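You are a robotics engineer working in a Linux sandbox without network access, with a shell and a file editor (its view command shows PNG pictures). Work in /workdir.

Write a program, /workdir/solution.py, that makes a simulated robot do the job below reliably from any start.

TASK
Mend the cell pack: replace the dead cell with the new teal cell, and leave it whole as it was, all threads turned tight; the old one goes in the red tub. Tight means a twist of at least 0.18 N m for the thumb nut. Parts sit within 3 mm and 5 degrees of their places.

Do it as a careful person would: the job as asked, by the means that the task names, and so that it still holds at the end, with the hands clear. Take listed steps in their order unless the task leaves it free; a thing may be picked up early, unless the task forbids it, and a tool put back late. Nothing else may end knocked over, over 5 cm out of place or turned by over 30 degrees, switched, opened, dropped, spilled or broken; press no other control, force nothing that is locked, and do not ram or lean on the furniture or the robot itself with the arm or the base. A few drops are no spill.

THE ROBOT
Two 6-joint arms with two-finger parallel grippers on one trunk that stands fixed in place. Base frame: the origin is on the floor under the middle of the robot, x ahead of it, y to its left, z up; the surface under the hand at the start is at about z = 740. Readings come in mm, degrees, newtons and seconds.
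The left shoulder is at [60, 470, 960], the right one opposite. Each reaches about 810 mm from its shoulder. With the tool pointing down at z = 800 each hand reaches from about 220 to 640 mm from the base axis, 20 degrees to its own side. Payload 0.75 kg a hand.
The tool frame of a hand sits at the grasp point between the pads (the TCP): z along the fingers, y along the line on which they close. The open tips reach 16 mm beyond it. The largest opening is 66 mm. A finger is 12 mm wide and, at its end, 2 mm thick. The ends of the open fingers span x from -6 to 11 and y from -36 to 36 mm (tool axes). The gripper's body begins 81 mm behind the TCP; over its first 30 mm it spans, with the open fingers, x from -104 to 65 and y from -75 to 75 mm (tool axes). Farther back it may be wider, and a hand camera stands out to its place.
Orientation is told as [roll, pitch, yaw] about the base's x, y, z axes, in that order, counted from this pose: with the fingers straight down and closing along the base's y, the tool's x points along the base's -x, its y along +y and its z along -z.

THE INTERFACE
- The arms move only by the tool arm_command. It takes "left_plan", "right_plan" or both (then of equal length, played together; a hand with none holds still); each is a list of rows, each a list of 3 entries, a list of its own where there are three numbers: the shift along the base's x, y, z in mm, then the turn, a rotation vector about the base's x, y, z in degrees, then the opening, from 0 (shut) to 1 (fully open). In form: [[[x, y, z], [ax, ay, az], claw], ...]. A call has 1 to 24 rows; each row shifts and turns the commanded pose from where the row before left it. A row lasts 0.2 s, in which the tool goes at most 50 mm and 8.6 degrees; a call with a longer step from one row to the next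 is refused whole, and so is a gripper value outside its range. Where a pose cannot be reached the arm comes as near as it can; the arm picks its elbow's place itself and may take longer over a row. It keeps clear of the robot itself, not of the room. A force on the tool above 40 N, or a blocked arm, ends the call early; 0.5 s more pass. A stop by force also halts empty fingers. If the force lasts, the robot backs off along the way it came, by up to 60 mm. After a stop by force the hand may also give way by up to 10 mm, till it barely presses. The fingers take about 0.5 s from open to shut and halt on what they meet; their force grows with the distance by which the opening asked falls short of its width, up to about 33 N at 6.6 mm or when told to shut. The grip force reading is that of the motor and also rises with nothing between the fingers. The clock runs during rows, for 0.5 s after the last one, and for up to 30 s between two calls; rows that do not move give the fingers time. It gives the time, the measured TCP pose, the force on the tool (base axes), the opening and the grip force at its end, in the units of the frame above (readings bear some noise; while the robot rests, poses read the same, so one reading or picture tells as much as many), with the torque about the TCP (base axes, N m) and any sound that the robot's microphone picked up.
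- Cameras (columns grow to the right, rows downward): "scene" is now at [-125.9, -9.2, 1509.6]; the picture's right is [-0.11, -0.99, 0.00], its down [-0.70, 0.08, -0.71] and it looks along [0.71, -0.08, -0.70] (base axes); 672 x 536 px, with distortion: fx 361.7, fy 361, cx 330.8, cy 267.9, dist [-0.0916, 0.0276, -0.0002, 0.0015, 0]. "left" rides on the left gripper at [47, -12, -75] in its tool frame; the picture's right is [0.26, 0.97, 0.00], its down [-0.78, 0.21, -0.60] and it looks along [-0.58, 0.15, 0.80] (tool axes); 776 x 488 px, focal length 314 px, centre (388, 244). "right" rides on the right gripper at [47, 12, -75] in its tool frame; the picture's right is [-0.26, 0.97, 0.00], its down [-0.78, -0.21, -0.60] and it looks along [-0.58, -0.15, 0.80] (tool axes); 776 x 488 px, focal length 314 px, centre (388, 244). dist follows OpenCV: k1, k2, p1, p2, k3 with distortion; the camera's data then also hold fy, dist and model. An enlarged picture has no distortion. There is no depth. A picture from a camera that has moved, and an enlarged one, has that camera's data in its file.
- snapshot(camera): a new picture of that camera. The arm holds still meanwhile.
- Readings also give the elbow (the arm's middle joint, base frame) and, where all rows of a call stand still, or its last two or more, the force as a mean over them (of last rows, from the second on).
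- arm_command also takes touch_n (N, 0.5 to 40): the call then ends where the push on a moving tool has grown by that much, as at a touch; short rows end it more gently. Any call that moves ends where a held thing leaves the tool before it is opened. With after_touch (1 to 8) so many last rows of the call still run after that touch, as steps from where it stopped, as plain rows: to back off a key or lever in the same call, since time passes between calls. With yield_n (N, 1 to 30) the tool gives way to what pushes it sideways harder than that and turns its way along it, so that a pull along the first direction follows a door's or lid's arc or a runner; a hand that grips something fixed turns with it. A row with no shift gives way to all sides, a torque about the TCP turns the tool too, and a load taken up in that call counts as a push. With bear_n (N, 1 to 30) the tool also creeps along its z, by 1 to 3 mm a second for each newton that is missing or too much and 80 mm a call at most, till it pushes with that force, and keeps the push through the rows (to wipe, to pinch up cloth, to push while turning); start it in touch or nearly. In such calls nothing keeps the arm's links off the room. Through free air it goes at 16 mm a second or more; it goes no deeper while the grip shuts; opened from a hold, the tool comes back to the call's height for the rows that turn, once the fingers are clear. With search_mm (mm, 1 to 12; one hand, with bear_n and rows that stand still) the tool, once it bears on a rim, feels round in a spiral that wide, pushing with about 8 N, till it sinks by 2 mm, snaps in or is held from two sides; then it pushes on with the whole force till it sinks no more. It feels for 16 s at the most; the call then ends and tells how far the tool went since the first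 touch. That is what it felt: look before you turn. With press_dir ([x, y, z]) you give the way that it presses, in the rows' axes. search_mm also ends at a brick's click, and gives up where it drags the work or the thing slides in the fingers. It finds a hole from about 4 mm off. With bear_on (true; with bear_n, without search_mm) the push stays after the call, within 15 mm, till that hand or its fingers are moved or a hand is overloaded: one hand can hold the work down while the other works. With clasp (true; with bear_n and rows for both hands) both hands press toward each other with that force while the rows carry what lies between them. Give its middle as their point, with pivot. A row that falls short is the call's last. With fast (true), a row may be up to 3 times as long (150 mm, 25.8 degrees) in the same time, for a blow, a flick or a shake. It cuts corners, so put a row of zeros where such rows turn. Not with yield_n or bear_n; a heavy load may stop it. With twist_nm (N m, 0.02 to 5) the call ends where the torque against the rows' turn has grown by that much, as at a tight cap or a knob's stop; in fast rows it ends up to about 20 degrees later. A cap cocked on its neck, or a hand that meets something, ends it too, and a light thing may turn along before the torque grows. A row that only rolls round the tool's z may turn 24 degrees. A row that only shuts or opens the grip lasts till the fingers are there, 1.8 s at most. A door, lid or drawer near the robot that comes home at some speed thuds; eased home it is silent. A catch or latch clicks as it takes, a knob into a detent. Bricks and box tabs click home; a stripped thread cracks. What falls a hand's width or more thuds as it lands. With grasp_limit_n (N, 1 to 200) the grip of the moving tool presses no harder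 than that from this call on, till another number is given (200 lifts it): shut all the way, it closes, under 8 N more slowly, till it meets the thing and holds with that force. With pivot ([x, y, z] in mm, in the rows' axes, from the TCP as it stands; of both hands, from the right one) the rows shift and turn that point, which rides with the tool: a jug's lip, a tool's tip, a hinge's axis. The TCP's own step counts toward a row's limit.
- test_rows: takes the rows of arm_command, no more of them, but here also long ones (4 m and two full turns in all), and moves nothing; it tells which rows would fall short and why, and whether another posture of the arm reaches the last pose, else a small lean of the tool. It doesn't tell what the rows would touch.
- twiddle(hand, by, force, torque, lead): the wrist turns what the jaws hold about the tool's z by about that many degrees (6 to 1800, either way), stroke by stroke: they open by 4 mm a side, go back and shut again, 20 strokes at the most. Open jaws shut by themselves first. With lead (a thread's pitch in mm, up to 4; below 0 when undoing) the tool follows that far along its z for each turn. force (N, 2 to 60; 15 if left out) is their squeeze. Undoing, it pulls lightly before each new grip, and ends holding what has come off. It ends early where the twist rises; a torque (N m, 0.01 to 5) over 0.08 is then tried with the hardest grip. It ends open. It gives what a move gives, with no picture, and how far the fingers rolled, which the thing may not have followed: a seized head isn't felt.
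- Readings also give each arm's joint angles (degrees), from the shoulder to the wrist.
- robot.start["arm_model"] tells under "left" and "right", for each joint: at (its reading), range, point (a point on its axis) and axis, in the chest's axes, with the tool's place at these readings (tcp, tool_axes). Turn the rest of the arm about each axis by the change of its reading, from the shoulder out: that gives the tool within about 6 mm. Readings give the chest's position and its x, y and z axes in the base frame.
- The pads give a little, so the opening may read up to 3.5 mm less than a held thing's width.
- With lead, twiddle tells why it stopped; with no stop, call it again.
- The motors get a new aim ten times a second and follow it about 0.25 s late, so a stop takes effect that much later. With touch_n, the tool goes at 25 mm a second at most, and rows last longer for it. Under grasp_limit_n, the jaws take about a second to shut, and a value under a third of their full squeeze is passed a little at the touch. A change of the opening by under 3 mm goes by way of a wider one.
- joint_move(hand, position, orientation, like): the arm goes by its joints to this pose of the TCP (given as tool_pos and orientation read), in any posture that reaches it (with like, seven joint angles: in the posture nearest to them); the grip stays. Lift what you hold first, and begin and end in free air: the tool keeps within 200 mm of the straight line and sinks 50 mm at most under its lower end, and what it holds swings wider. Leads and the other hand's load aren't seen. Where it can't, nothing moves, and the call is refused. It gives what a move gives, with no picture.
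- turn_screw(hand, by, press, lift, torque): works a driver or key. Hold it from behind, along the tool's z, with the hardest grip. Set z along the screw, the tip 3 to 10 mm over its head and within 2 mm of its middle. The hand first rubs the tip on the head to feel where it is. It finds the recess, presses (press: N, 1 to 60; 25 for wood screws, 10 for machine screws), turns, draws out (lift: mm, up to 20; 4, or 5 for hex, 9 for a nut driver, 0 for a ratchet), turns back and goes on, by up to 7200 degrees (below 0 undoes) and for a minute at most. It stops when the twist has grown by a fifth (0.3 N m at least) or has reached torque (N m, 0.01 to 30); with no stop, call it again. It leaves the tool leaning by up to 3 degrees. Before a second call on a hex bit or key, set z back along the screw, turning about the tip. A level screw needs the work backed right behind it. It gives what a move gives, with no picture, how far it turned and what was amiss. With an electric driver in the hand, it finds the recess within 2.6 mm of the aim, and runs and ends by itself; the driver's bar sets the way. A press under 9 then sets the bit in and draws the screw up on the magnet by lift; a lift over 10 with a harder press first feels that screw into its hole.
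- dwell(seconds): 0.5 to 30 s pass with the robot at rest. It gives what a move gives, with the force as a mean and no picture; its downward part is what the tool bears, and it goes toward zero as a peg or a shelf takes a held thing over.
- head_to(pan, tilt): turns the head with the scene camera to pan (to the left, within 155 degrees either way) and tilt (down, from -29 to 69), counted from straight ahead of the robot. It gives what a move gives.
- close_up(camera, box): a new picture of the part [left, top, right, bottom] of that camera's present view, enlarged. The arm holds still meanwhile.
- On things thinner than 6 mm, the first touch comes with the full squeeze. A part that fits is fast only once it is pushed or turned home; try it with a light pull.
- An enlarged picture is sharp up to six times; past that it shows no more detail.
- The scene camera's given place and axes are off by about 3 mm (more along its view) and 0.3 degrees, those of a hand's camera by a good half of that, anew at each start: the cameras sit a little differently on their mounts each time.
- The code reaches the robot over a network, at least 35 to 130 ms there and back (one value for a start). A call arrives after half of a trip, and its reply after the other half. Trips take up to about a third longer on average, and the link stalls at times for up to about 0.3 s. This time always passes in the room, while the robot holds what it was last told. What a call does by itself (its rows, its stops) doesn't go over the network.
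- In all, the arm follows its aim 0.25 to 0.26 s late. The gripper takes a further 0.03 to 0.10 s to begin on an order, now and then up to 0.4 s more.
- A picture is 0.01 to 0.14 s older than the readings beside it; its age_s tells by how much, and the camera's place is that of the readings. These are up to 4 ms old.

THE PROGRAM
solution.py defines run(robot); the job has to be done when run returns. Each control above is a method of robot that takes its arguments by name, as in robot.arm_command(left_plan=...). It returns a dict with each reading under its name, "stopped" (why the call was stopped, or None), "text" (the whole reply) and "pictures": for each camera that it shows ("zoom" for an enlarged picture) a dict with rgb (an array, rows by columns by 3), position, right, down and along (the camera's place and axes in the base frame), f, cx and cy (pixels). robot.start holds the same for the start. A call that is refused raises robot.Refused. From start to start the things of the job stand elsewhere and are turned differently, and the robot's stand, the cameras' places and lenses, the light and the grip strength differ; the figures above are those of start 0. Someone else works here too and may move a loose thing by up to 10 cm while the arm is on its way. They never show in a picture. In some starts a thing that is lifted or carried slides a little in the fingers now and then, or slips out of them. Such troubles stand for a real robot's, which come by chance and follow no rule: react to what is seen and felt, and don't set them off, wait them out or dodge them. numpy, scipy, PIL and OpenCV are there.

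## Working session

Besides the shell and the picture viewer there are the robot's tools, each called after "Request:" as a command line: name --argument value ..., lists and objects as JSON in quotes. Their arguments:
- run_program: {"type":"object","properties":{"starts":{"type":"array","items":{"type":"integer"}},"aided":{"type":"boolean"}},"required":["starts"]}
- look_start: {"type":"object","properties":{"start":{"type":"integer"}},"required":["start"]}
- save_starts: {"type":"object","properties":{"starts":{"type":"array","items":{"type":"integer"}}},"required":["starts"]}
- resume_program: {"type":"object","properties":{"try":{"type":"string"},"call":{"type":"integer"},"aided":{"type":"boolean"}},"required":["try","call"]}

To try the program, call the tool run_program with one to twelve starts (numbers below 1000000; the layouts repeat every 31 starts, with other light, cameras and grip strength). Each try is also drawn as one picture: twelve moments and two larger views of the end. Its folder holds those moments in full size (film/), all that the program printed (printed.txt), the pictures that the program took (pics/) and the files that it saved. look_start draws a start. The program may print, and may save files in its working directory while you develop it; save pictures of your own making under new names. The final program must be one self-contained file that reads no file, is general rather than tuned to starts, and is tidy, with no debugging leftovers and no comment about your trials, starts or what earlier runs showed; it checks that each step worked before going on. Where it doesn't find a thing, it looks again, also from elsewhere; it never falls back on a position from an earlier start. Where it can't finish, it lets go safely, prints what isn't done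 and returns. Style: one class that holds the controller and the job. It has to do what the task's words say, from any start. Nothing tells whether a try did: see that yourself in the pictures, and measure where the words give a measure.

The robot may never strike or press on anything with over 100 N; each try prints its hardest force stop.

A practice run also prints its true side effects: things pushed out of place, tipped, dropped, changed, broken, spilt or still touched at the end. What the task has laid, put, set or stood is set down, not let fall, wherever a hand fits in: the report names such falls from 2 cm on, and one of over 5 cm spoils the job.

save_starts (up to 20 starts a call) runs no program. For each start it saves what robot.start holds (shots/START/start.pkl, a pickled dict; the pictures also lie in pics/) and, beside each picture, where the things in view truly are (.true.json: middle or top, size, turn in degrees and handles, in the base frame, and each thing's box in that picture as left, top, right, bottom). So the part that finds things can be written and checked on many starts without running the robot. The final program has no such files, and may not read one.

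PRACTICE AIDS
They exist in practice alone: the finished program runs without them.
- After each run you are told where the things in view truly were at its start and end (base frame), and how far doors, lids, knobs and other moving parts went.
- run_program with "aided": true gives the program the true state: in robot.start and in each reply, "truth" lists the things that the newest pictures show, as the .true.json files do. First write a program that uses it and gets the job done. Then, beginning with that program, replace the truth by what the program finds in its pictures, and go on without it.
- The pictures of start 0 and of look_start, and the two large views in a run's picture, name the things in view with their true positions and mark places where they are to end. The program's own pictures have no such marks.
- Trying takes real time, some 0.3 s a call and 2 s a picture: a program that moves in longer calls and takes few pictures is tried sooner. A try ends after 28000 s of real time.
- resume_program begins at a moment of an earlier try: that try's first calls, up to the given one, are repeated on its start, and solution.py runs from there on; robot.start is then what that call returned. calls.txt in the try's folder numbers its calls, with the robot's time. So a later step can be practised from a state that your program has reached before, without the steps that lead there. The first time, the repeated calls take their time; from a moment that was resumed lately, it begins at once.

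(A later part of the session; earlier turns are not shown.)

```bash
cd /workdir && cat src/c_vision.py src/d_state.py
```

```text
# ---------------------------------------------------------------- outlines in pictures

def pixels(view, points):
    """Where points, given in the camera's frame, lie in its picture."""
    return view.centre + view.f * points[..., :2] / np.maximum(points[..., 2:], 1)


def sight_lines(view, spots):
    return np.c_[(spots - view.centre) / view.f, np.ones(len(spots))]


def sample(image, spots):
    grid = spots.reshape(len(spots), -1, 2).astype(np.float32)
    values = cv2.remap(image, grid, None, cv2.INTER_LINEAR, borderMode=cv2.BORDER_REPLICATE)
    return values.reshape(spots.shape[:-1] + image.shape[2:])


def in_sight(view, points):
    """Which points lie within the picture and not behind the robot itself."""
    spots = pixels(view, points)
    seen = (points[:, 2] > 20) & (spots > 3).all(1) & (spots < np.array(view.hidden.shape[::-1]) - 4).all(1)
    seen[seen] = ~view.hidden[spots[seen, 1].astype(int), spots[seen, 0].astype(int)]
    return seen


def cast(bodies, rays):
    """How far along each ray from the camera the first of the bodies lies, and its colour."""
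    depth = np.full(len(rays), np.inf)
    colour = np.tile(np.array(COLOUR["table"], float), (len(rays), 1))
    for frame, solids in bodies:
        eye, ways = inv(frame)[:3, 3], rays @ frame[:3, :3]
        ways = np.where(np.abs(ways) < 1e-9, 1e-9, ways)
        low, high = solids[:, 1:4] - eye, solids[:, 4:7] - eye
        a, b = low.min(0) / ways, high.max(0) / ways
        close = np.flatnonzero(np.minimum(a, b).max(1) <= np.maximum(a, b).min(1))
        ways, near, far = ways[close], -np.inf, np.inf
        for axis in range(3):
            a, b = low[:, axis] / ways[:, axis, None], high[:, axis] / ways[:, axis, None]
            near, far = np.maximum(near, np.minimum(a, b)), np.minimum(far, np.maximum(a, b))
        middle, radius = (low + high)[:, :2] / 2, (high - low)[:, 0] / 2
        flat = (ways[:, :2] ** 2).sum(1, keepdims=True)
        along = ways[:, :2] @ middle.T / flat
        square = along ** 2 - ((middle ** 2).sum(1) - radius ** 2) / flat
        half, is_round = np.sqrt(np.maximum(square, 0)), solids[:, 0] > 0
        near = np.where(is_round, np.where(square > 0, np.maximum(near, along - half), np.inf), near)
        far = np.where(is_round, np.minimum(far, along + half), far)
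        hits = np.where((near <= far) & (near > 0), near, np.inf)
        first = hits.min(1) < depth[close]
        depth[close[first]] = hits.min(1)[first]
        colour[close[first]] = solids[hits.argmin(1)[first], 7:]
    return depth, colour


def solid_edges(solid, eye, step):
    """Points along a solid's edges and contours, as fractions of its size, with their directions."""
    size = solid[4:7] - solid[1:4]
    levels = (0, 1) if size[2] > 0.3 else (1,)

    def spaced(length):
        count = int(length / step + 0.5)
        return (np.arange(count) + 0.5) / max(count, 1)

    def line(axis, corner):
        direction = np.eye(3)[axis]
        along = spaced(size[axis])[:, None]
        return np.array(corner) + along * direction, 0 * along + direction

    if not solid[0]:
        return ([line(0, (0, side, z)) for side in (0, 1) for z in levels]
                + [line(1, (side, 0, z)) for side in (0, 1) for z in levels]
                + [line(2, (x, y, 0)) for x in (0, 1) for y in (0, 1)])
    angle = spaced(max(np.pi * size[0], 8 * step)) * 2 * np.pi
    cos, sin = np.cos(angle), np.sin(angle)
    edges = [(np.stack([0.5 + cos / 2, 0.5 + sin / 2, 0 * cos + z], 1), np.stack([-sin, cos, 0 * cos], 1))
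             for z in levels]
    toward = eye[:2] - (solid[1:3] + solid[4:6]) / 2
    if norm(toward) > size[0] / 2:
        for side in (-1, 1):
            angle = np.arctan2(toward[1], toward[0]) + side * np.arccos(size[0] / 2 / norm(toward))
            edges.append(line(2, (0.5 + np.cos(angle) / 2, 0.5 + np.sin(angle) / 2, 0)))
    return edges


def across(view, frame, points, directions):
    """Unit normals, in the picture, of edges through these points."""
    run = pixels(view, apply(frame, points + 0.1 * directions)) - pixels(view, apply(frame, points))
    return run[:, ::-1] * (-1, 1) / (norm(run, axis=1, keepdims=True) + 1e-12)


def colour_key(before, after):
    """Weights under which the step from one colour to the other reads 1; hue counts most."""
    change = np.log(after + 40.0) - np.log(before + 40.0)
    key = change - 0.75 * change.mean(1, keepdims=True)
    return key / np.maximum((key * change).sum(1, keepdims=True), 0.01)


def outline(view, frame, own, others, spacing):
    """The colour edges that should show of a part that lies at `frame` before the camera.

    `own` lists its bodies, as (pose in the part, solids); `others` those that may hide or back it.
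    """
    points, directions = [], []
    for place, solids in own:
        eye = inv(frame @ place)[:3, 3]
        for solid in solids:
            low, high = solid[1:4], solid[4:7]
            step = spacing * max(norm((low + high) / 2 - eye), 40) / view.f
            shares, runs = map(np.concatenate, zip(*solid_edges(solid, eye, step)))
            points.append(apply(place, low + shares * (high - low)))
            directions.append(runs @ place[:3, :3].T)
    points, directions = np.concatenate(points), np.concatenate(directions)
    bodies = [(frame @ place, solids) for place, solids in own] + others
    ahead = apply(frame, points)
    seen = in_sight(view, ahead)
    seen[seen] = (1 - cast(bodies, ahead[seen])[0]) * norm(ahead[seen], axis=1) < 0.4
    points, spots = points[seen], pixels(view, ahead[seen])
    normals = across(view, frame, points, directions[seen])
    a, b, c, d = (cast(bodies, sight_lines(view, spots + side * normals))[1] for side in (-2.5, -0.5, 0.5, 2.5))
    plain = (a == b).all(1) & (c == d).all(1) & (b != c).any(1) & b.any(1) & c.any(1)
    return SimpleNamespace(points=points[plain], normals=normals[plain], keys=colour_key(b[plain], c[plain]))


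def find_edges(view, frame, marks, reach):
    """For each mark of an outline, the matching edge within so many pixels, and whether there is one."""
    spots, normals = pixels(view, apply(frame, marks.points)), marks.normals
    steps = np.arange(-reach - 1.5, reach + 1.6, 0.5)
    probe = spots[:, None] + steps[:, None] * normals[:, None]
    beside = (normals[:, ::-1] * (-1, 1))[:, None]
    colours = sum(sample(view.smooth, probe + side * beside) for side in (-1.5, 0, 1.5)) / 3
    profile = (np.log(colours + 40) * marks.keys[:, None]).sum(2)
    slope, steps = profile[:, 4:] - profile[:, :-4], steps[2:-2]
    inner = slope[:, 1:-1]
    peaks = (inner >= slope[:, :-2]) & (inner > slope[:, 2:]) & (inner > 0.12)
    merit = peaks * np.minimum(inner, 0.5) * np.exp(-(steps[1:-1] / reach) ** 2)
    rows, best = np.arange(len(spots)), merit.argmax(1) + 1
    # The logarithm shifts an edge toward its dark side, so the plain colours place it.
    profile = (colours * (marks.keys / (colours[rows, best + 2] + 40))[:, None]).sum(2)
    slope = profile[:, 4:] - profile[:, :-4]
    for _ in range(2):
        here = slope[rows, best]
        best = np.clip(best + (slope[rows, best + 1] > here) - (slope[rows, best - 1] > here), 1, len(steps) - 2)
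    a, b, c = slope[rows, best - 1], slope[rows, best], slope[rows, best + 1]
    offset = steps[best] + 0.5 * np.clip(0.5 * (a - c) / np.minimum(a - 2 * b + c, -1e-6), -0.5, 0.5)
    return spots + offset[:, None] * normals, merit.max(1) > 0


def pixel_rates(view, frame, points, normals):
    """How fast each point crosses its edge in the picture as the part shifts and turns."""
    ahead = apply(frame, points)
    depth = ahead[:, 2:]
    rate = view.f * np.c_[normals / depth, -(normals * ahead[:, :2]).sum(1, keepdims=True) / depth ** 2]
    rate = rate @ frame[:3, :3]
    return np.c_[rate, np.radians(np.cross(points, rate))]


def rough_fit(view, frame, marks, doubt, blur, random):
    """Search at random, from blurred to sharp, for the pose whose outline fits best."""
    root = np.linalg.cholesky(doubt)
    tries, scale, count = np.zeros((1, 6)), 1.0, 2500
    logs = np.log(view.smooth + 40)
    while True:
        image = cv2.GaussianBlur(logs, (0, 0), blur)
        tries = np.r_[tries, random.choice(tries, count) + scale * random.normal(size=(count, 6)) @ root.T]
        turns = Rotation.from_rotvec(tries[:, 3:], degrees=True).as_matrix()
        spots = pixels(view, apply(frame, marks.points @ turns.transpose(0, 2, 1) + tries[:, None, :3]))
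        step = sample(image, spots + blur * marks.normals) - sample(image, spots - blur * marks.normals)
        merit = np.clip((step * marks.keys).sum(2), -0.1, 0.4).mean(1)
        tries = tries[np.argsort(-merit)[:10]]
        if blur < 1.8:
            return frame @ nudge(tries[0])
        blur, scale, count = blur * 0.6, scale * 0.4, 700


def fine_fit(view, frame, trace, expected, doubt):
    """Draw an outline onto the edges near it. `trace` gives the outline for a pose."""
    prior = inv(doubt)
    for reach in (6, 4, 2.5):
        marks = trace(frame, 5)
        if len(marks.points) < 12:
            return None
        edges, found = find_edges(view, frame, marks, reach)
        points, normals, edges = marks.points[found], marks.normals[found], edges[found]
        for _ in range(5):
            miss = ((pixels(view, apply(frame, points)) - edges) * normals).sum(1)
            rates = pixel_rates(view, frame, points, normals)
            weights = 0.25 / (1 + (miss / (reach / 3)) ** 2) ** 2
            knowledge = rates.T @ (rates * weights[:, None])
            pull = rates.T @ (weights * miss) + prior @ own_gap(frame, expected)
            frame = frame @ nudge(-np.linalg.solve(knowledge + prior, pull))
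    matched = int((np.abs(miss) < 1.2).sum())
    return SimpleNamespace(frame=frame, knowledge=knowledge, share=matched / len(found),
                           merit=matched ** 2 / len(found), doubt=doubt)


def fit(view, expected, doubts, trace):
    """The best fit of an outline near the expected pose, or None if too little of it shows.

    As long as the fit is poor, the search widens from one of these covariances to the next.
    """
    marks = trace(expected, 8)
    if len(marks.points) < 8:
        return None
    rates = pixel_rates(view, expected, marks.points, marks.normals)
    random = np.random.default_rng(0)
    some = random.permutation(len(marks.points))[:200]
    marks = SimpleNamespace(points=marks.points[some], normals=marks.normals[some], keys=marks.keys[some])
    best = fine_fit(view, expected, trace, expected, doubts[0])
    for doubt in doubts:
        unsure = np.sqrt(np.mean(((rates @ doubt) * rates).sum(1)))
        for _ in range(4 if unsure > 5 else 1):
            if best and best.share > 0.93:
                return best
            start = rough_fit(view, expected, marks, doubt, np.clip(unsure / 3, 2, 8), random)
            other = fine_fit(view, start, trace, expected, doubt)
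            if other and (not best or other.merit > best.merit * (1 if doubt is doubts[0] else 1.15)):
                best = other
    return best


# ---------------------------------------------------------------- colours in pictures

def morph(mask, operation, radius):
    disc = cv2.getStructuringElement(cv2.MORPH_ELLIPSE, (2 * radius + 1, 2 * radius + 1))
    return cv2.morphologyEx(mask.astype(np.float32), operation, disc)


def silhouette(view, shapes, margin):
    """Where the hulls of these sets of points, given in the camera's frame, cover its picture."""
    mask = np.zeros(view.smooth.shape[:2], np.uint8)
    for points in shapes:
        if points[:, 2].min() > 1:
            cv2.fillConvexPoly(mask, cv2.convexHull(pixels(view, points).round().astype(np.int32)), 1)
    return morph(mask, cv2.MORPH_DILATE, margin) > 0


def larger(mask, area):
    """The pieces of a mask that have more pixels than this."""
    _, labels, stats, _ = cv2.connectedComponentsWithStats(mask.astype(np.uint8), connectivity=4)
    return (stats[labels, cv2.CC_STAT_AREA] > area) & (labels > 0)


def coloured(view, colour):
    """Where the picture has this colour, once its brightest parts are taken for white."""
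    balanced = view.smooth * 190 / np.percentile(view.smooth, 98, axis=(0, 1))
    tones = np.log((balanced + 10) / (np.array(colour) + 10))
    shade = tones.mean(2)
    unlike = np.hypot(norm(tones - shade[..., None], axis=2), 0.3 * shade)
    return (unlike < 0.12 + 0.4 * np.std(np.log(np.array(colour) + 10))) & ~view.hidden


def blobs(mask):
    """The pixels of each piece of a mask."""
    mask = morph(morph(mask, cv2.MORPH_CLOSE, 2), cv2.MORPH_OPEN, 1)
    count, labels = cv2.connectedComponents(larger(mask, 40).astype(np.uint8))
    return [np.argwhere(labels == label)[:, ::-1] for label in range(1, count)]

class Mender:
    """The controller and the job."""

    def __init__(self, robot):
        self.robot = robot
        self.reading = robot.start
        self.state, self.doubt, self.slots = np.zeros(0), np.zeros((0, 0)), {}
        self.things = {}
        self.arms = {}
        self.head = None                    # the head camera's latest whole picture
        self.ground = self.unseen = None    # where the table is free, and where it lies hidden
        self.clutter = None                 # what else may stand on it
        self.reserved = {}                  # the places kept free for the long parts
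        self.home = None                    # where the pack was found
        self.main = None                    # the hand that works on the pack
        self.places = {"board": pose((0, 0, 78)), "cover": pose((0, 0, 88)),
                       **{nut: pose((x, 0, 97)) for nut, x in zip(NUTS, POSTS)}}
        self.forget("scene", [4, 4, 6, 0.35, 0.35, 0.35])
        for hand in HANDS:
            self.add_arm(hand)

    # ------------------------------------------------------------ what is known

    def forget(self, key, spread):
        """Make a part of the filter's state unknown to within this spread, adding it if it is new."""
        if key not in self.slots:
            self.slots[key] = np.arange(len(spread)) + len(self.state)
            self.state = np.pad(self.state, (0, len(spread)))
            self.doubt = np.pad(self.doubt, (0, len(spread)))
        slot = self.slots[key]
        self.state[slot] = self.doubt[slot] = self.doubt[:, slot] = 0
        self.loosen(key, spread)

    def covariance(self, key, spread):
        """A thing's spread is given in the base's axes."""
        axes = np.kron(np.eye(2), self.where(key)[:3, :3]) if key in self.things else np.eye(len(spread))
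        return axes.T * np.square(spread) @ axes

    def loosen(self, key, spread):
        """Grow less sure of a part of the state."""
        self.doubt[np.ix_(self.slots[key], self.slots[key])] += self.covariance(key, spread)

    def add_arm(self, hand):
        start = self.robot.start
        model = start["arm_model"][hand]
        chest = pose(start["chest position"])
        chest[:3, :3] = np.array(start["chest axes"]).T
        tool = pose(model["tcp"])
        tool[:3, :3] = Rotation.from_matrix(np.array(model["tool_axes"]).T).as_matrix()
        axes = np.array(model["axis"])[JOINTS] @ chest[:3, :3].T
        zero = np.array(model["at"])[JOINTS]
        self.arms[hand] = arm = SimpleNamespace(
            axes=axes / norm(axes, axis=1, keepdims=True), points=apply(chest, np.array(model["point"])[JOINTS]),
            shoulder=apply(chest, model["point"][1]), limits=np.array(model["range"])[JOINTS],
            zero=zero, tool=chest @ tool, angles=zero, aim=zero, offset=np.zeros(6), claw=1.0,
            unsure=np.diag(np.square([0.5] * 6 + REBASED)),
            sense=-np.sign(axes[0, 2]), sent=raised(tool_at(start[hand + "_tool_pos"], 0), 10),
            mount=inv(self.read_tool(hand)) @ self.camera_pose(start["pictures"][hand]))
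        self.forget((hand, "joints"), [2, 1.5, 2, 4, 3, 3])
        self.forget((hand, "sag"), [0.5, 0.5, 0.3, 0.3])
        self.forget((hand, "stand"), [1, 1, 1.5, 0.2, 0.2, 0.01])
        self.forget((hand, "mount"), [2, 2, 2, 0.2, 0.2, 0.2])
        self.forget((hand, "drift"), DRIFT)
        # The joints' errors turn the hand by degrees, but shift it by millimetres only.
        rates = self.rates(lambda: self.where(hand))[:3]
        shared = self.doubt @ rates.T
        self.doubt -= shared @ inv(rates @ shared + 36 * np.eye(3)) @ shared.T

    def read_tool(self, hand):
        tool = pose(self.reading[hand + "_tool_pos"])
        tool[:3, :3] = Rotation.from_euler("xyz", self.reading[hand + "_orientation"], degrees=True).as_matrix()
        return tool @ pose(turn=(0, 180, 0))

    @staticmethod
    def camera_pose(picture):
        camera = pose(picture["position"])
        axes = np.array([picture["right"], picture["down"], picture["along"]]).T
        camera[:3, :3] = Rotation.from_matrix(axes).as_matrix()
        return camera

    def chain(self, hand, angles):
        """The tool's pose by the robot's own model, and its rates for each joint."""
        arm = self.arms[hand]
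        link, axes, points = np.eye(4), [], []
        for axis, point, angle in zip(arm.axes, arm.points, angles - arm.zero):
            axes.append(link[:3, :3] @ axis)
            points.append(apply(link, point))
            joint = pose(turn=axis * angle)
            joint[:3, 3] = point - joint[:3, :3] @ point
            link = link @ joint
        tool, axes = link @ arm.tool, np.array(axes)
        return tool, np.hstack([np.radians(np.cross(axes, tool[:3, 3] - points)), axes]).T

    def true_tool(self, hand, angles):
        """Where the tool truly is at these readings, and its rates for each joint."""
        errors = {key: self.state[self.slots[hand, key]] for key in ("joints", "sag", "stand", "drift")}
        levers = np.degrees(self.chain(hand, angles)[1][2, 1:5]) / (400, 400, 200, 200)
        tool, rates = self.chain(hand, angles + errors["joints"] + np.r_[0, errors["sag"] * levers, 0])
        shoulder = self.arms[hand].shoulder
        return pose(shoulder) @ nudge(errors["stand"]) @ pose(-shoulder) @ tool @ nudge(errors["drift"]), rates

    def where(self, name):
        """The pose of a hand or a thing."""
        if name is None:
            return np.eye(4)
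        if name in HANDS:
            return self.true_tool(name, self.arms[name].angles)[0]
        thing = self.things[name]
        return self.where(thing.on) @ thing.pose @ nudge(self.state[self.slots[name]])

    def note(self, name, on, place, spread, solids=None):
        """Record that a thing is on the table (None), on the pack or in a hand, at a pose relative to it."""
        self.things[name] = SimpleNamespace(on=on, pose=place, solids=KINDS[name].solids if solids is None else solids)
        self.forget(name, spread)

    def hand_over(self, name, to, spread):
        self.note(name, to, inv(self.where(to)) @ self.where(name), spread)

    def held(self, hand):
        return next((name for name, thing in self.things.items() if thing.on == hand), None)

    def off_place(self, name):
        """How far a part is from its place on the pack."""
        return own_gap(self.where(name), self.where("pack") @ self.places[name])

    def rates(self, measure):
        """How a pose changes, in its own axes, with each number of the state."""
        back, rates = inv(measure()), np.zeros((6, len(self.state)))
        for i in range(len(self.state)):
            self.state[i] += 1e-3
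            change = back @ measure()
            self.state[i] -= 1e-3
            rates[:3, i] = change[:3, 3] * 1e3
            rates[3:, i] = np.degrees([change[2, 1], change[0, 2], change[1, 0]]) * 1e3
        return rates

    # ------------------------------------------------------------ looking

    def look(self, camera, box=None):
        """A picture, made ready for fitting."""
        if box is None:
            picture = self.robot.snapshot(camera=camera)["pictures"][camera]
        else:
            picture = self.robot.close_up(camera=camera, box=[int(side) for side in box])["pictures"]["zoom"]
        return self.make_view(camera, picture)

    def zoom(self, point, width):
        """An enlarged picture from the head, so many mm wide at this point."""
        head = self.head
        ahead = apply(inv(self.camera_pose(head)), point)
        lens = np.array([[head["f"], 0, head["cx"]], [0, head.get("fy", head["f"]), head["cy"]], [0, 0, 1]])
        bend = np.array(head.get("dist", [0] * 5), float)
        spot = cv2.projectPoints(ahead[None], np.zeros(3), np.zeros(3), lens, bend)[0][0, 0]
        size = np.array(head["rgb"].shape[1::-1])
        half = size / 2 * np.clip(head["f"] * width / norm(ahead) / size[0], 1 / 6, 1)
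        spot = np.clip(spot, half, size - half)
        return self.look("scene", np.r_[spot - half, spot + half])

    def turn_head(self, pan, down):
        self.take(self.robot.head_to(pan=float(pan), tilt=float(down)))
        self.head = self.robot.snapshot(camera="scene")["pictures"]["scene"]
        self.loosen("scene", [1, 1, 1, 0.1, 0.1, 0.1])

    def make_view(self, camera, picture):
        view = SimpleNamespace(camera=camera, given=self.camera_pose(picture), f=picture["f"],
                               centre=np.array([picture["cx"], picture["cy"]]) - 0.5,
                               smooth=cv2.GaussianBlur(np.asarray(picture["rgb"], np.float32), (0, 0), 0.8))
        if "dist" in picture:
            lens = np.array([[view.f, 0, view.centre[0]], [0, picture["fy"], view.centre[1]], [0, 0, 1]])
            ideal = np.array([[view.f, 0, view.centre[0]], [0, view.f, view.centre[1]], [0, 0, 1]])
            view.smooth = cv2.undistort(view.smooth, lens, np.array(picture["dist"], float), None, ideal)
        shapes = []
        for hand in HANDS:
            tool, opening = self.where(hand), self.reading[hand + "_opening"]
            shapes += [apply(tool, finger) for hull in FINGER_HULLS for finger in on_fingers(hull, opening)]
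            if hand != camera:
                forearm = np.r_[apply(tool, (0, 0, -WRIST)) + JOINT, self.reading[hand + "_elbow"] + JOINT]
                shapes += [apply(tool, PALM), forearm]
        view.hidden = silhouette(view, [apply(inv(self.eye(view)), shape) for shape in shapes], 6)
        return view

    def eye(self, view):
        """The true pose of the camera that has just taken this view."""
        if view.camera == "scene":
            return view.given @ nudge(self.state[self.slots["scene"]])
        hand = view.camera
        return self.where(hand) @ nudge(self.state[self.slots[hand, "mount"]]) @ self.arms[hand].mount

    def learn(self, view, name, trace, least, stray=None):
        """Fit an outline; if at least this share of it matches, the state takes the result in.

        `stray` is the spread by which the thing may have been moved unnoticed.
        """
        def measure():
            return inv(self.eye(view)) @ self.where(name)

        rates = self.rates(measure)
        floor = np.diag(np.square(FIT_FLOOR))
        doubts = [rates @ self.doubt @ rates.T + floor]
        doubts += [doubts[0] + self.covariance(name, stray)] if stray else []
        result = fit(view, measure(), doubts, trace) or SimpleNamespace(merit=0, share=0)
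        if result.share < least:
            return result
        if result.doubt is not doubts[0]:
            self.loosen(name, stray)
        shared, doubt = self.doubt @ rates.T, result.doubt
        gain, kept = shared @ inv(doubt), floor @ inv(doubt) @ own_gap(result.frame, measure())
        for _ in range(3):
            self.state += shared @ np.linalg.solve(doubt - 0.99 * floor, own_gap(result.frame, measure()) - kept)
        self.doubt -= gain @ (doubt - inv(inv(doubt) + result.knowledge)) @ gain.T
        self.doubt = (self.doubt + self.doubt.T) / 2
        return result

    def tracer(self, view, name):
        """A function that gives the outline of a thing, with all that is on it, for a pose and spacing."""
        back, eye = inv(self.where(name)), inv(self.eye(view))
        own, others = [], []
        for other, thing in self.things.items():
            if name in (other, thing.on):
                own.append((back @ self.where(other), thing.solids))
            else:
                others.append((eye @ self.where(other), thing.solids))
        return lambda frame, spacing: outline(view, frame, own, others, spacing)

    def see(self, view, name, least=0.5, stray=None):
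        """Whether the thing shows near where it is expected; what is known of it is brought up to date."""
        return self.learn(view, name, self.tracer(view, name), least, stray).share >= least

    def see_fingers(self, view):
        """Learn from the fingers' outlines how the camera sits on the hand."""
        opening = self.reading[view.camera + "_opening"]
        lines = np.concatenate(on_fingers(FINGER_LINES, opening))
        insides = np.repeat(on_fingers(np.array([PAD, 3, 0]), opening), 20 * len(FINGER_LINES), 0)
        points = np.concatenate([np.linspace(a, b, 20) for a, b in lines])
        directions = np.repeat(lines[:, 1] - lines[:, 0], 20, 0)
        keys = colour_key(np.array([COLOUR["black"]]), np.array([COLOUR["steel"]])).repeat(len(points), 0)

        def trace(frame, _):
            normals = across(view, frame, points, directions)
            outward = pixels(view, apply(frame, points)) - pixels(view, apply(frame, insides))
            normals *= np.sign((normals * outward).sum(1, keepdims=True))
            return SimpleNamespace(points=points, normals=normals, keys=keys)

        self.learn(view, view.camera, trace, 0.7)
```

```bash
cd /workdir && cat src/d_then_find.py src/e_move.py
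```

```text
    # ------------------------------------------------------------ finding

    def covered(self, view, names, margin):
        """Where these things cover the picture."""
        frames = {name: inv(self.eye(view)) @ self.where(name) for name in names}
        return silhouette(view, [apply(frame, cloud([solid], 4 if solid[0] else 300))
                                 for name, frame in frames.items() for solid in self.things[name].solids], margin)

    def guesses(self, view, name):
        """For each patch of a thing's colour and size, the poses that it may have; the likeliest first."""
        eye, found = self.eye(view), []
        lookalikes = {"pack", "good cells", *NUTS} - {name} if name in ROUND else ()
        unexplained = ~self.covered(view, lookalikes, 2)
        for rank, (colour, middle, length, width) in enumerate(KINDS[name].patches):
            for spots in blobs(coloured(view, colour) & unexplained):
                rays, poses, misfit = sight_lines(view, spots) @ eye[:3, :3].T, [], np.inf
                for rest in KINDS[name].rests:
                    at = apply(rest, middle)
                    flat = eye[:2, 3] + rays[:, :2] * (TABLE + at[2] - eye[2, 3]) / np.minimum(rays[:, 2:], -0.01)
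                    centre, sides, angle = cv2.minAreaRect(flat.astype(np.float32))
                    angle += 90 * (sides[1] > sides[0])
                    turns = (0, 90) if name == "tub" else (0, 180)
                    poses += [yawed(angle + turn, centre + (TABLE,)) @ pose(-at * (1, 1, 0)) @ rest for turn in turns]
                    misfit = norm(np.log((np.sort(sides) + 1) / (width, length)))
                if misfit < 0.75 and 200 < poses[0][0, 3] < 850:
                    found.append((misfit + 0.5 * rank, poses))
        return [poses for _, poses in sorted(found, key=lambda guess: guess[0])]

    def recognise(self, view, name, poses, before):
        """Whether a thing shows near one of these poses, from two sides once a hand is calibrated.

        Of poses that fit alike, it is taken to have the one that is upright and turned as it was before.
        """
        spread = [7, 7, 0.01, 0.01, 0.01, 5] if name in ("pack", "tub") else [7, 7, 4, 1, 1, 5]
        liking = [1 + 0.4 * place[2, 2] + 0.1 * place[:, 0] @ before[:, 0] for place in poses]
        merits, shares = np.zeros((2, len(poses)))
        if view.camera == "scene":
            view = self.zoom(poses[0][:3, 3] + (0, 0, 30), 330)
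        for side in range(2 if self.main else 1):
            view = self.look_at(self.main, poses[0][:3, 3], 60) if side else view
            for i, place in enumerate(poses):
                self.note(name, None, place, spread)
                result = self.learn(view, name, self.tracer(view, name), np.inf)
                merits[i], shares[i] = merits[i] + result.merit * result.share, result.share
            if shares.max() < 0.55:
                return False
        self.note(name, None, poses[np.argmax(merits * liking)], spread)
        return self.see(view, name, 0.55)

    def search(self, name, point):
        """Pictures to seek a thing in: of the point where a small one was, from the head, from the hands."""
        if self.main and name in ROUND:
            yield self.look_at(self.main, point)
        for pan, width in ((10, 1150), (0, 700), (32, 700), (-25, 1150)):
            self.make_way()
            self.turn_head(pan, 50)
            yield self.zoom(apply(self.camera_pose(self.head), (0, 0, 1000)), width)
        for hand, bearing in itertools.product(HANDS, (20, 45, 0, 65)):
            shoulder = self.arms[hand].shoulder
            yield self.look_at(hand, apply(yawed(-bearing * np.sign(shoulder[1]), shoulder), (520, 0, 0)))

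    def is_on_pack(self, name):
        """Whether a part is seen at, or a little above, its place on the pack."""
        if norm(self.off_place(name)[:2]) > 40:
            return False
        self.note(name, None, pose(), [1] * 6)
        view = self.look_at(self.main, apply(self.where("pack"), self.places[name][:3, 3]))
        self.see(view, "pack", stray=NUDGED)
        self.note(name, "pack", self.places[name], [0.5, 0.5, 2, 0.5, 0.5, 0.5])
        return self.see(view, name, 0.7, [1, 1, 8, 1, 3, 1])

    def is_in_tub(self, name):
        self.make_way()
        view = self.zoom(self.where("tub")[:3, 3], 330)
        self.confirm(view, "tub")
        inside = coloured(view, KINDS[name].patches[0][0]) & self.covered(view, ["tub"], 0)
        return sum(len(spots) for spots in blobs(morph(inside, cv2.MORPH_OPEN, 2))) > 300

    def find(self, name):
        """Find a thing where it belongs, or else search the table for it."""
        before = self.where(name) if self.main else np.zeros((4, 4))
        if name == "dead cell" and self.is_in_tub(name):
            del self.things[name]
        elif not (name in self.places and self.is_on_pack(name)
                  or any(self.recognise(view, name, poses, before) for view in self.search(name, before[:3, 3])
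                         for poses in self.guesses(view, name)[:4])):
            raise RuntimeError("the %s is nowhere to be seen" % name)

    def on_map(self, view, image, height=0):
        """What a picture has at each square of the map, so far above the table."""
        ahead = apply(inv(self.eye(view)), MAP + (0, 0, height))
        seen, values = in_sight(view, ahead), np.zeros((len(MAP),) + image.shape[2:], image.dtype)
        values[seen] = image[tuple(pixels(view, ahead[seen]).round().astype(int).T[::-1])]
        return values

    def bare_table(self, view):
        """Where a picture shows bare table or known things, where it shows known things, and where it is even."""
        logs = np.log(view.smooth + 10)
        even = morph(logs.mean(2), cv2.MORPH_GRADIENT, 1) < 0.07
        known = self.covered(view, self.things, 6)
        around = (norm(MAP - self.where("pack")[:3, 3], axis=1) < 170) & self.on_map(view, even & ~known)
        tones = cv2.GaussianBlur(logs - np.median(self.on_map(view, logs)[around], 0), (0, 0), 1)
        bare = even & (norm(tones - tones.mean(2, keepdims=True), axis=2) < 0.065) & (tones.mean(2) > -0.6)
        return larger(morph(~larger(~(bare | known), 90), cv2.MORPH_OPEN, 2), 3000), known, even

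    def map_table(self):
        """Map from the head where the table is free or hidden, and how high all else on it can be."""
        view = self.zoom(self.where("pack")[:3, 3], 1200)
        bare, known, even = self.bare_table(view)
        self.ground = self.on_map(view, bare)
        self.unseen = self.on_map(view, known) & (self.obstacles().query(MAP, distance_upper_bound=15)[0] > 14)
        level = bare | larger(morph(~larger(~even, 90), cv2.MORPH_OPEN, 10), 5000)
        standing, points = np.ones(len(MAP), bool), []
        for height in range(0, 260, 10):
            standing &= self.on_map(view, ~level, height)
            points.append(MAP[standing] + (0, 0, height))
        self.clutter = cKDTree(np.concatenate(points))

    def map_hidden(self, view):
        bare, known, _ = self.bare_table(view)
        self.unseen &= ~self.on_map(view, bare & ~known)

    def tealness(self, view):
        """For each socket, the evidence that its cell is teal."""
        eye = inv(self.eye(view))
        bodies = [(eye @ self.where(name), thing.solids) for name, thing in self.things.items()]
        scores = []
        for x in SOCKETS:
            axis = apply(eye @ self.where("pack"), np.linspace((x, 0, 0), (x, 0, 78), 80))
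            depth, colour = cast(bodies, axis)
            hits = apply(inv(eye @ self.where("pack")), axis * np.minimum(depth, 2)[:, None])
            shows = in_sight(view, axis) & (colour == COLOUR["teal"]).all(1) & (np.abs(hits[:, 0] - x) < 10)
            red, green, _ = np.log(sample(view.smooth, pixels(view, axis)) + 10).T
            scores.append(list((green - red)[shows]))
        return scores

    def confirm(self, view, name):
        """Bring the place of a thing up to date, and give how far it was off. The head looks if this view fails."""
        before, stray, least = self.where(name), NUDGED, 0.5
        if self.things[name].on == "pack":
            self.confirm(view, "pack")
            stray, least = [1, 1, 4, 1, 2, 0], 0.4
        else:
            self.loosen(name, [1, 1, 0, 0, 0, 0.5])
        seen = self.see(view, name, least, stray) or self.see(self.zoom(before[:3, 3], 400), name, least, stray)
        shift = norm(gap(self.where(name), before)[:3])
        if not seen or shift > 18 and self.things[name].on is None:
            raise Mishap("the %s is not where it was" % name, name)
        return shift

    def check_grip(self, view, name):
        """Measure how a thing now sits in the fingers; whether it was seen there."""
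        self.loosen(name, [1, 1, 1, 2, 2, 2])
        return self.see(view, name, 0.45, SLIPPED)

    def check_poles(self, view, name):
        """Make sure of the end taken for a lying cell's top: only the plus end has a teal shoulder."""
        cell = inv(self.eye(view)) @ self.where(name)
        shoulder = [apply(cell @ yawed(heading(inv(cell)[:3, 3]) + side * angle), (7.5, 0, 64))
                    for side in (-1, 1) for angle in range(95, 126, 5)]
        red, green, _ = np.log(sample(view.smooth, pixels(view, np.array(shoulder))) + 10).T
        if np.mean(green - red) < 0.25:
            self.note(name, None, self.where(name) @ END_FOR_END, [1] * 6)
            raise Mishap("the %s lies the other way round" % name)
    # ------------------------------------------------------------ moving

    def take(self, reading):
        """Take in the readings that a call gave back."""
        self.reading = reading
        for hand, arm in self.arms.items():
            angles = np.array(reading[hand + "_joint angles"])[JOINTS]
            tool, rates = self.chain(hand, angles)
            # The tool's pose is read more finely than the joints are.
            angles = angles + np.linalg.solve(rates.T @ rates + np.eye(6), rates.T @ gap(self.read_tool(hand), tool))
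            keep = np.exp(-norm(angles - arm.angles) / 40)
            slot = self.slots[hand, "drift"]
            self.state[slot] *= keep
            self.doubt[slot] *= keep
            self.doubt[:, slot] *= keep
            self.loosen((hand, "drift"), DRIFT * np.sqrt(1 - keep ** 2))
            arm.angles = angles
        return reading

    def solve(self, hand, goal, angles=None):
        """The joint readings that put the tool truly at the goal, or None if it is out of reach."""
        arm = self.arms[hand]
        angles = arm.angles if angles is None else angles
        for _ in range(30):
            tool, rates = self.true_tool(hand, angles)
            miss = gap(goal, tool)
            if norm(miss) < 0.02:
                within = (angles > arm.limits[:, 0] + 1).all() and (angles < arm.limits[:, 1] - 1).all()
                return angles if within else None
            step = np.linalg.solve(rates.T @ rates + 1e-3 * np.eye(6), rates.T @ miss)
            angles = angles + step * min(1, 25 / np.abs(step).max())
        return None

    def command(self, hand, aims, **options):
        """Send the motors' aims, one row each, dividing steps that are too long; whether all rows ran."""
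        arm = self.arms[hand]
        longest = 3 if options.get("fast") else 1
        ends = [arm.aim]
        for aim in aims:
            step = gap(self.chain(hand, aim)[0], self.chain(hand, ends[-1])[0])
            parts = int(max(norm(step[:3]) / 45, norm(step[3:]) / 8, max(abs(aim - ends[-1])) / 8) / longest) + 1
            ends += list(np.linspace(ends[-1], aim, parts + 1)[1:])
        for first in range(1, len(ends), 24):
            rows = []
            for arm.aim in ends[first:first + 24]:
                step = gap(self.chain(hand, arm.aim)[0], arm.sent)
                shift, turn = step[:3].round(1), step[3:].round(2)
                arm.sent[:3, :3] = pose(turn=turn)[:3, :3] @ arm.sent[:3, :3]
                arm.sent[:3, 3] += shift
                rows.append([shift.tolist(), turn.tolist(), float(arm.claw)])
            stopped = self.take(self.robot.arm_command(**{hand + "_plan": rows}, **options))["stopped"]
            if stopped:
                arm.aim = arm.angles + self.trailing(hand, arm.angles)[0]
                arm.sent = self.chain(hand, arm.aim)[0]
                arm.unsure += np.diag(np.square([0] * 6 + REBASED))
            name = self.held(hand)
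            if name and self.reading[hand + "_opening"] < 8:
                self.hand_over(name, None, [5] * 6)
                raise Mishap("the %s has slipped from the fingers" % name, name)
            if stopped and "torque grew" in stopped:
                return False
            if stopped:
                raise Mishap("the %s arm was %s" % (hand, stopped))
        return True

    def trailing(self, hand, angles):
        """By how much the joints trail their aims: the steady part, and the part that opposes their way."""
        reach = -np.degrees(self.chain(hand, angles)[1][2, 1]) / 400
        shoulder = np.eye(6)[1]
        return self.arms[hand].offset - 1.25 * reach * shoulder, SLACK + 0.85 * reach * shoulder

    def lag(self, hand):
        arm = self.arms[hand]
        return arm.aim - self.trailing(hand, arm.angles)[0] - arm.angles

    def follow(self, hand, path, free=True, **options):
        """Lead the joints along a path, each aim ahead by what friction holds that joint back."""
        arm = self.arms[hand]
        start = before = arm.angles
        slack = self.trailing(hand, start)[1]
        lead, aims = np.clip(self.lag(hand), -slack, slack), []
        for angles in path:
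            steady, slack = self.trailing(hand, angles)
            lead = np.where(np.abs(angles - before) > 0.02, slack * np.sign(angles - before), lead)
            aims.append(angles + steady + lead)
            before = angles
        done = self.command(hand, aims + aims[-1:], **options)
        if done and free:
            self.adapt(hand, self.lag(hand) - lead, np.abs(arm.angles - start) > 0.4)
        return done

    def adapt(self, hand, surplus, moved):
        """Put what the moved joints trail too much down to their offsets and to the error of the aim."""
        arm = self.arms[hand]
        tool, rates = self.chain(hand, arm.angles)
        effects = np.c_[np.eye(6), inv(rates)[:, :3], inv(rates)[:, 3:] @ tool[:3, :3]]
        arm.unsure += np.diag([0.06] * 9 + [0.01] * 3) ** 2
        shared = arm.unsure @ effects[moved].T
        gain = shared @ inv(effects[moved] @ shared + 0.3 ** 2 * np.eye(moved.sum()))
        change = gain @ np.clip(surplus, -1.5, 1.5)[moved]
        arm.unsure -= gain @ shared.T
        arm.offset, arm.aim = arm.offset + change[:6], arm.aim - effects[:, 6:] @ change[6:]
        arm.sent = self.chain(hand, arm.aim)[0]

    def line(self, hand, goals, step):
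        """The joints' path for straight moves of the tool to a goal, or through several, in steps of so many mm."""
        start, path, angles = self.where(hand), [], None
        for goal in np.reshape(goals, (-1, 4, 4)):
            way = gap(goal, start)
            for share in np.linspace(0, 1, int(max(norm(way[:3]) / step, norm(way[3:]) / min(step, 7))) + 2)[1:]:
                between = pose(turn=share * way[3:]) @ start
                between[:3, 3] = start[:3, 3] + share * way[:3]
                angles = self.solve(hand, between, angles)
                if angles is None:
                    raise Mishap("the %s hand cannot reach its goal" % hand)
                path.append(angles)
            start = goal
        return path

    def move(self, hand, goal, step=25, **options):
        return self.follow(hand, self.line(hand, goal, step), **options)

    def settle(self, hand, goal, within=1.0, beyond=TIP, weights=np.diag([1, 1, 0.6, 0.6, 0.6, 1]), tries=10):
        """Edge the tool toward the goal till the weighted miss of a point so far beyond the TCP is small.

        A joint that breaks loose stops a little at random, so only those move that do more good than harm.
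        """
        arm = self.arms[hand]
        for left in range(tries, -1, -1):
            tool, rates = self.true_tool(hand, arm.angles)
            miss = weights @ gap(goal @ pose((0, 0, beyond)), tool @ pose((0, 0, beyond)))
            if norm(miss) < within * (1.5 - 0.5 * left / tries) or not left:
                return
            rates[:3] += np.cross(np.radians(rates[3:].T), beyond * tool[:3, 2]).T
            rates = weights @ rates
            steps = [np.linalg.solve((rates * use).T @ (rates * use) + 0.02 * np.eye(6), (rates * use).T @ miss)
                     for use in itertools.product((1, 0), repeat=6) if any(use)]
            step = min(steps, key=lambda s: np.hypot(norm(miss - rates @ s), norm(rates * SCATTER * (s != 0))))
            steady, slack = self.trailing(hand, arm.angles)
            way = np.sign(step)
            aim = arm.angles + steady + step + way * slack
            run_up = aim - way * (np.abs(step) < 0.4) * (2 * slack + np.abs(step) + 0.6)
            start = arm.angles
            self.command(hand, [run_up] * 2 + [aim] * 2)
            self.adapt(hand, start + step - arm.angles, way != 0)

    def grip(self, hand, opening, **options):
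        """Set the jaws to this opening; gives the opening that they come to."""
        arm = self.arms[hand]
        arm.claw = min(opening / SPAN, 1)
        self.command(hand, [arm.aim] * 2, **options)
        return self.reading[hand + "_opening"]

    def roll(self, hand, opening, to, rows, **options):
        """Set the jaws, then turn the last joint alone to this angle (anticlockwise from above is up)."""
        arm = self.arms[hand]
        arm.claw = opening / SPAN
        return self.command(hand, np.linspace(arm.aim, np.r_[arm.aim[:5], to * arm.sense], rows), fast=True, **options)

    def load(self, hand):
        """The points of what a hand holds, in the tool's frame."""
        name = self.held(hand)
        return apply(inv(self.where(hand)) @ self.where(name), KINDS[name].points) if name else np.zeros((0, 3))

    def rise(self, hand):
        top = aloft(self.where(hand), self.load(hand))
        if top[2, 3] > self.where(hand)[2, 3] + 6:
            self.move(hand, top, 15)

    def travel(self, hand, goal):
        """Rise above all things and swing over to the goal, staying that high."""
        self.rise(hand)
        start, load = self.arms[hand].angles, self.load(hand)
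        goal = aloft(goal, load)
        end = self.solve(hand, goal, self.posture(hand, goal)[0])
        if end is None:
            raise Mishap("the %s hand cannot reach its goal" % hand)
        path = []
        for angles in np.linspace(start, end, int(np.abs((end - start) / (4, 4, 5, 7, 7, 7)).max()) + 3)[1:]:
            higher = self.solve(hand, aloft(self.true_tool(hand, angles)[0], load), angles)
            path.append(angles if higher is None else higher)
        self.follow(hand, path)

    def make_way(self, busy=None):
        """Park the hands, but for the busy one, beside their shoulders."""
        for hand, arm in self.arms.items():
            goal = tool_at(arm.shoulder + (200, 90 * np.sign(arm.shoulder[1]), 110), 0)
            if hand != busy and norm(gap(goal, self.where(hand))) > 30:
                self.travel(hand, goal)
```

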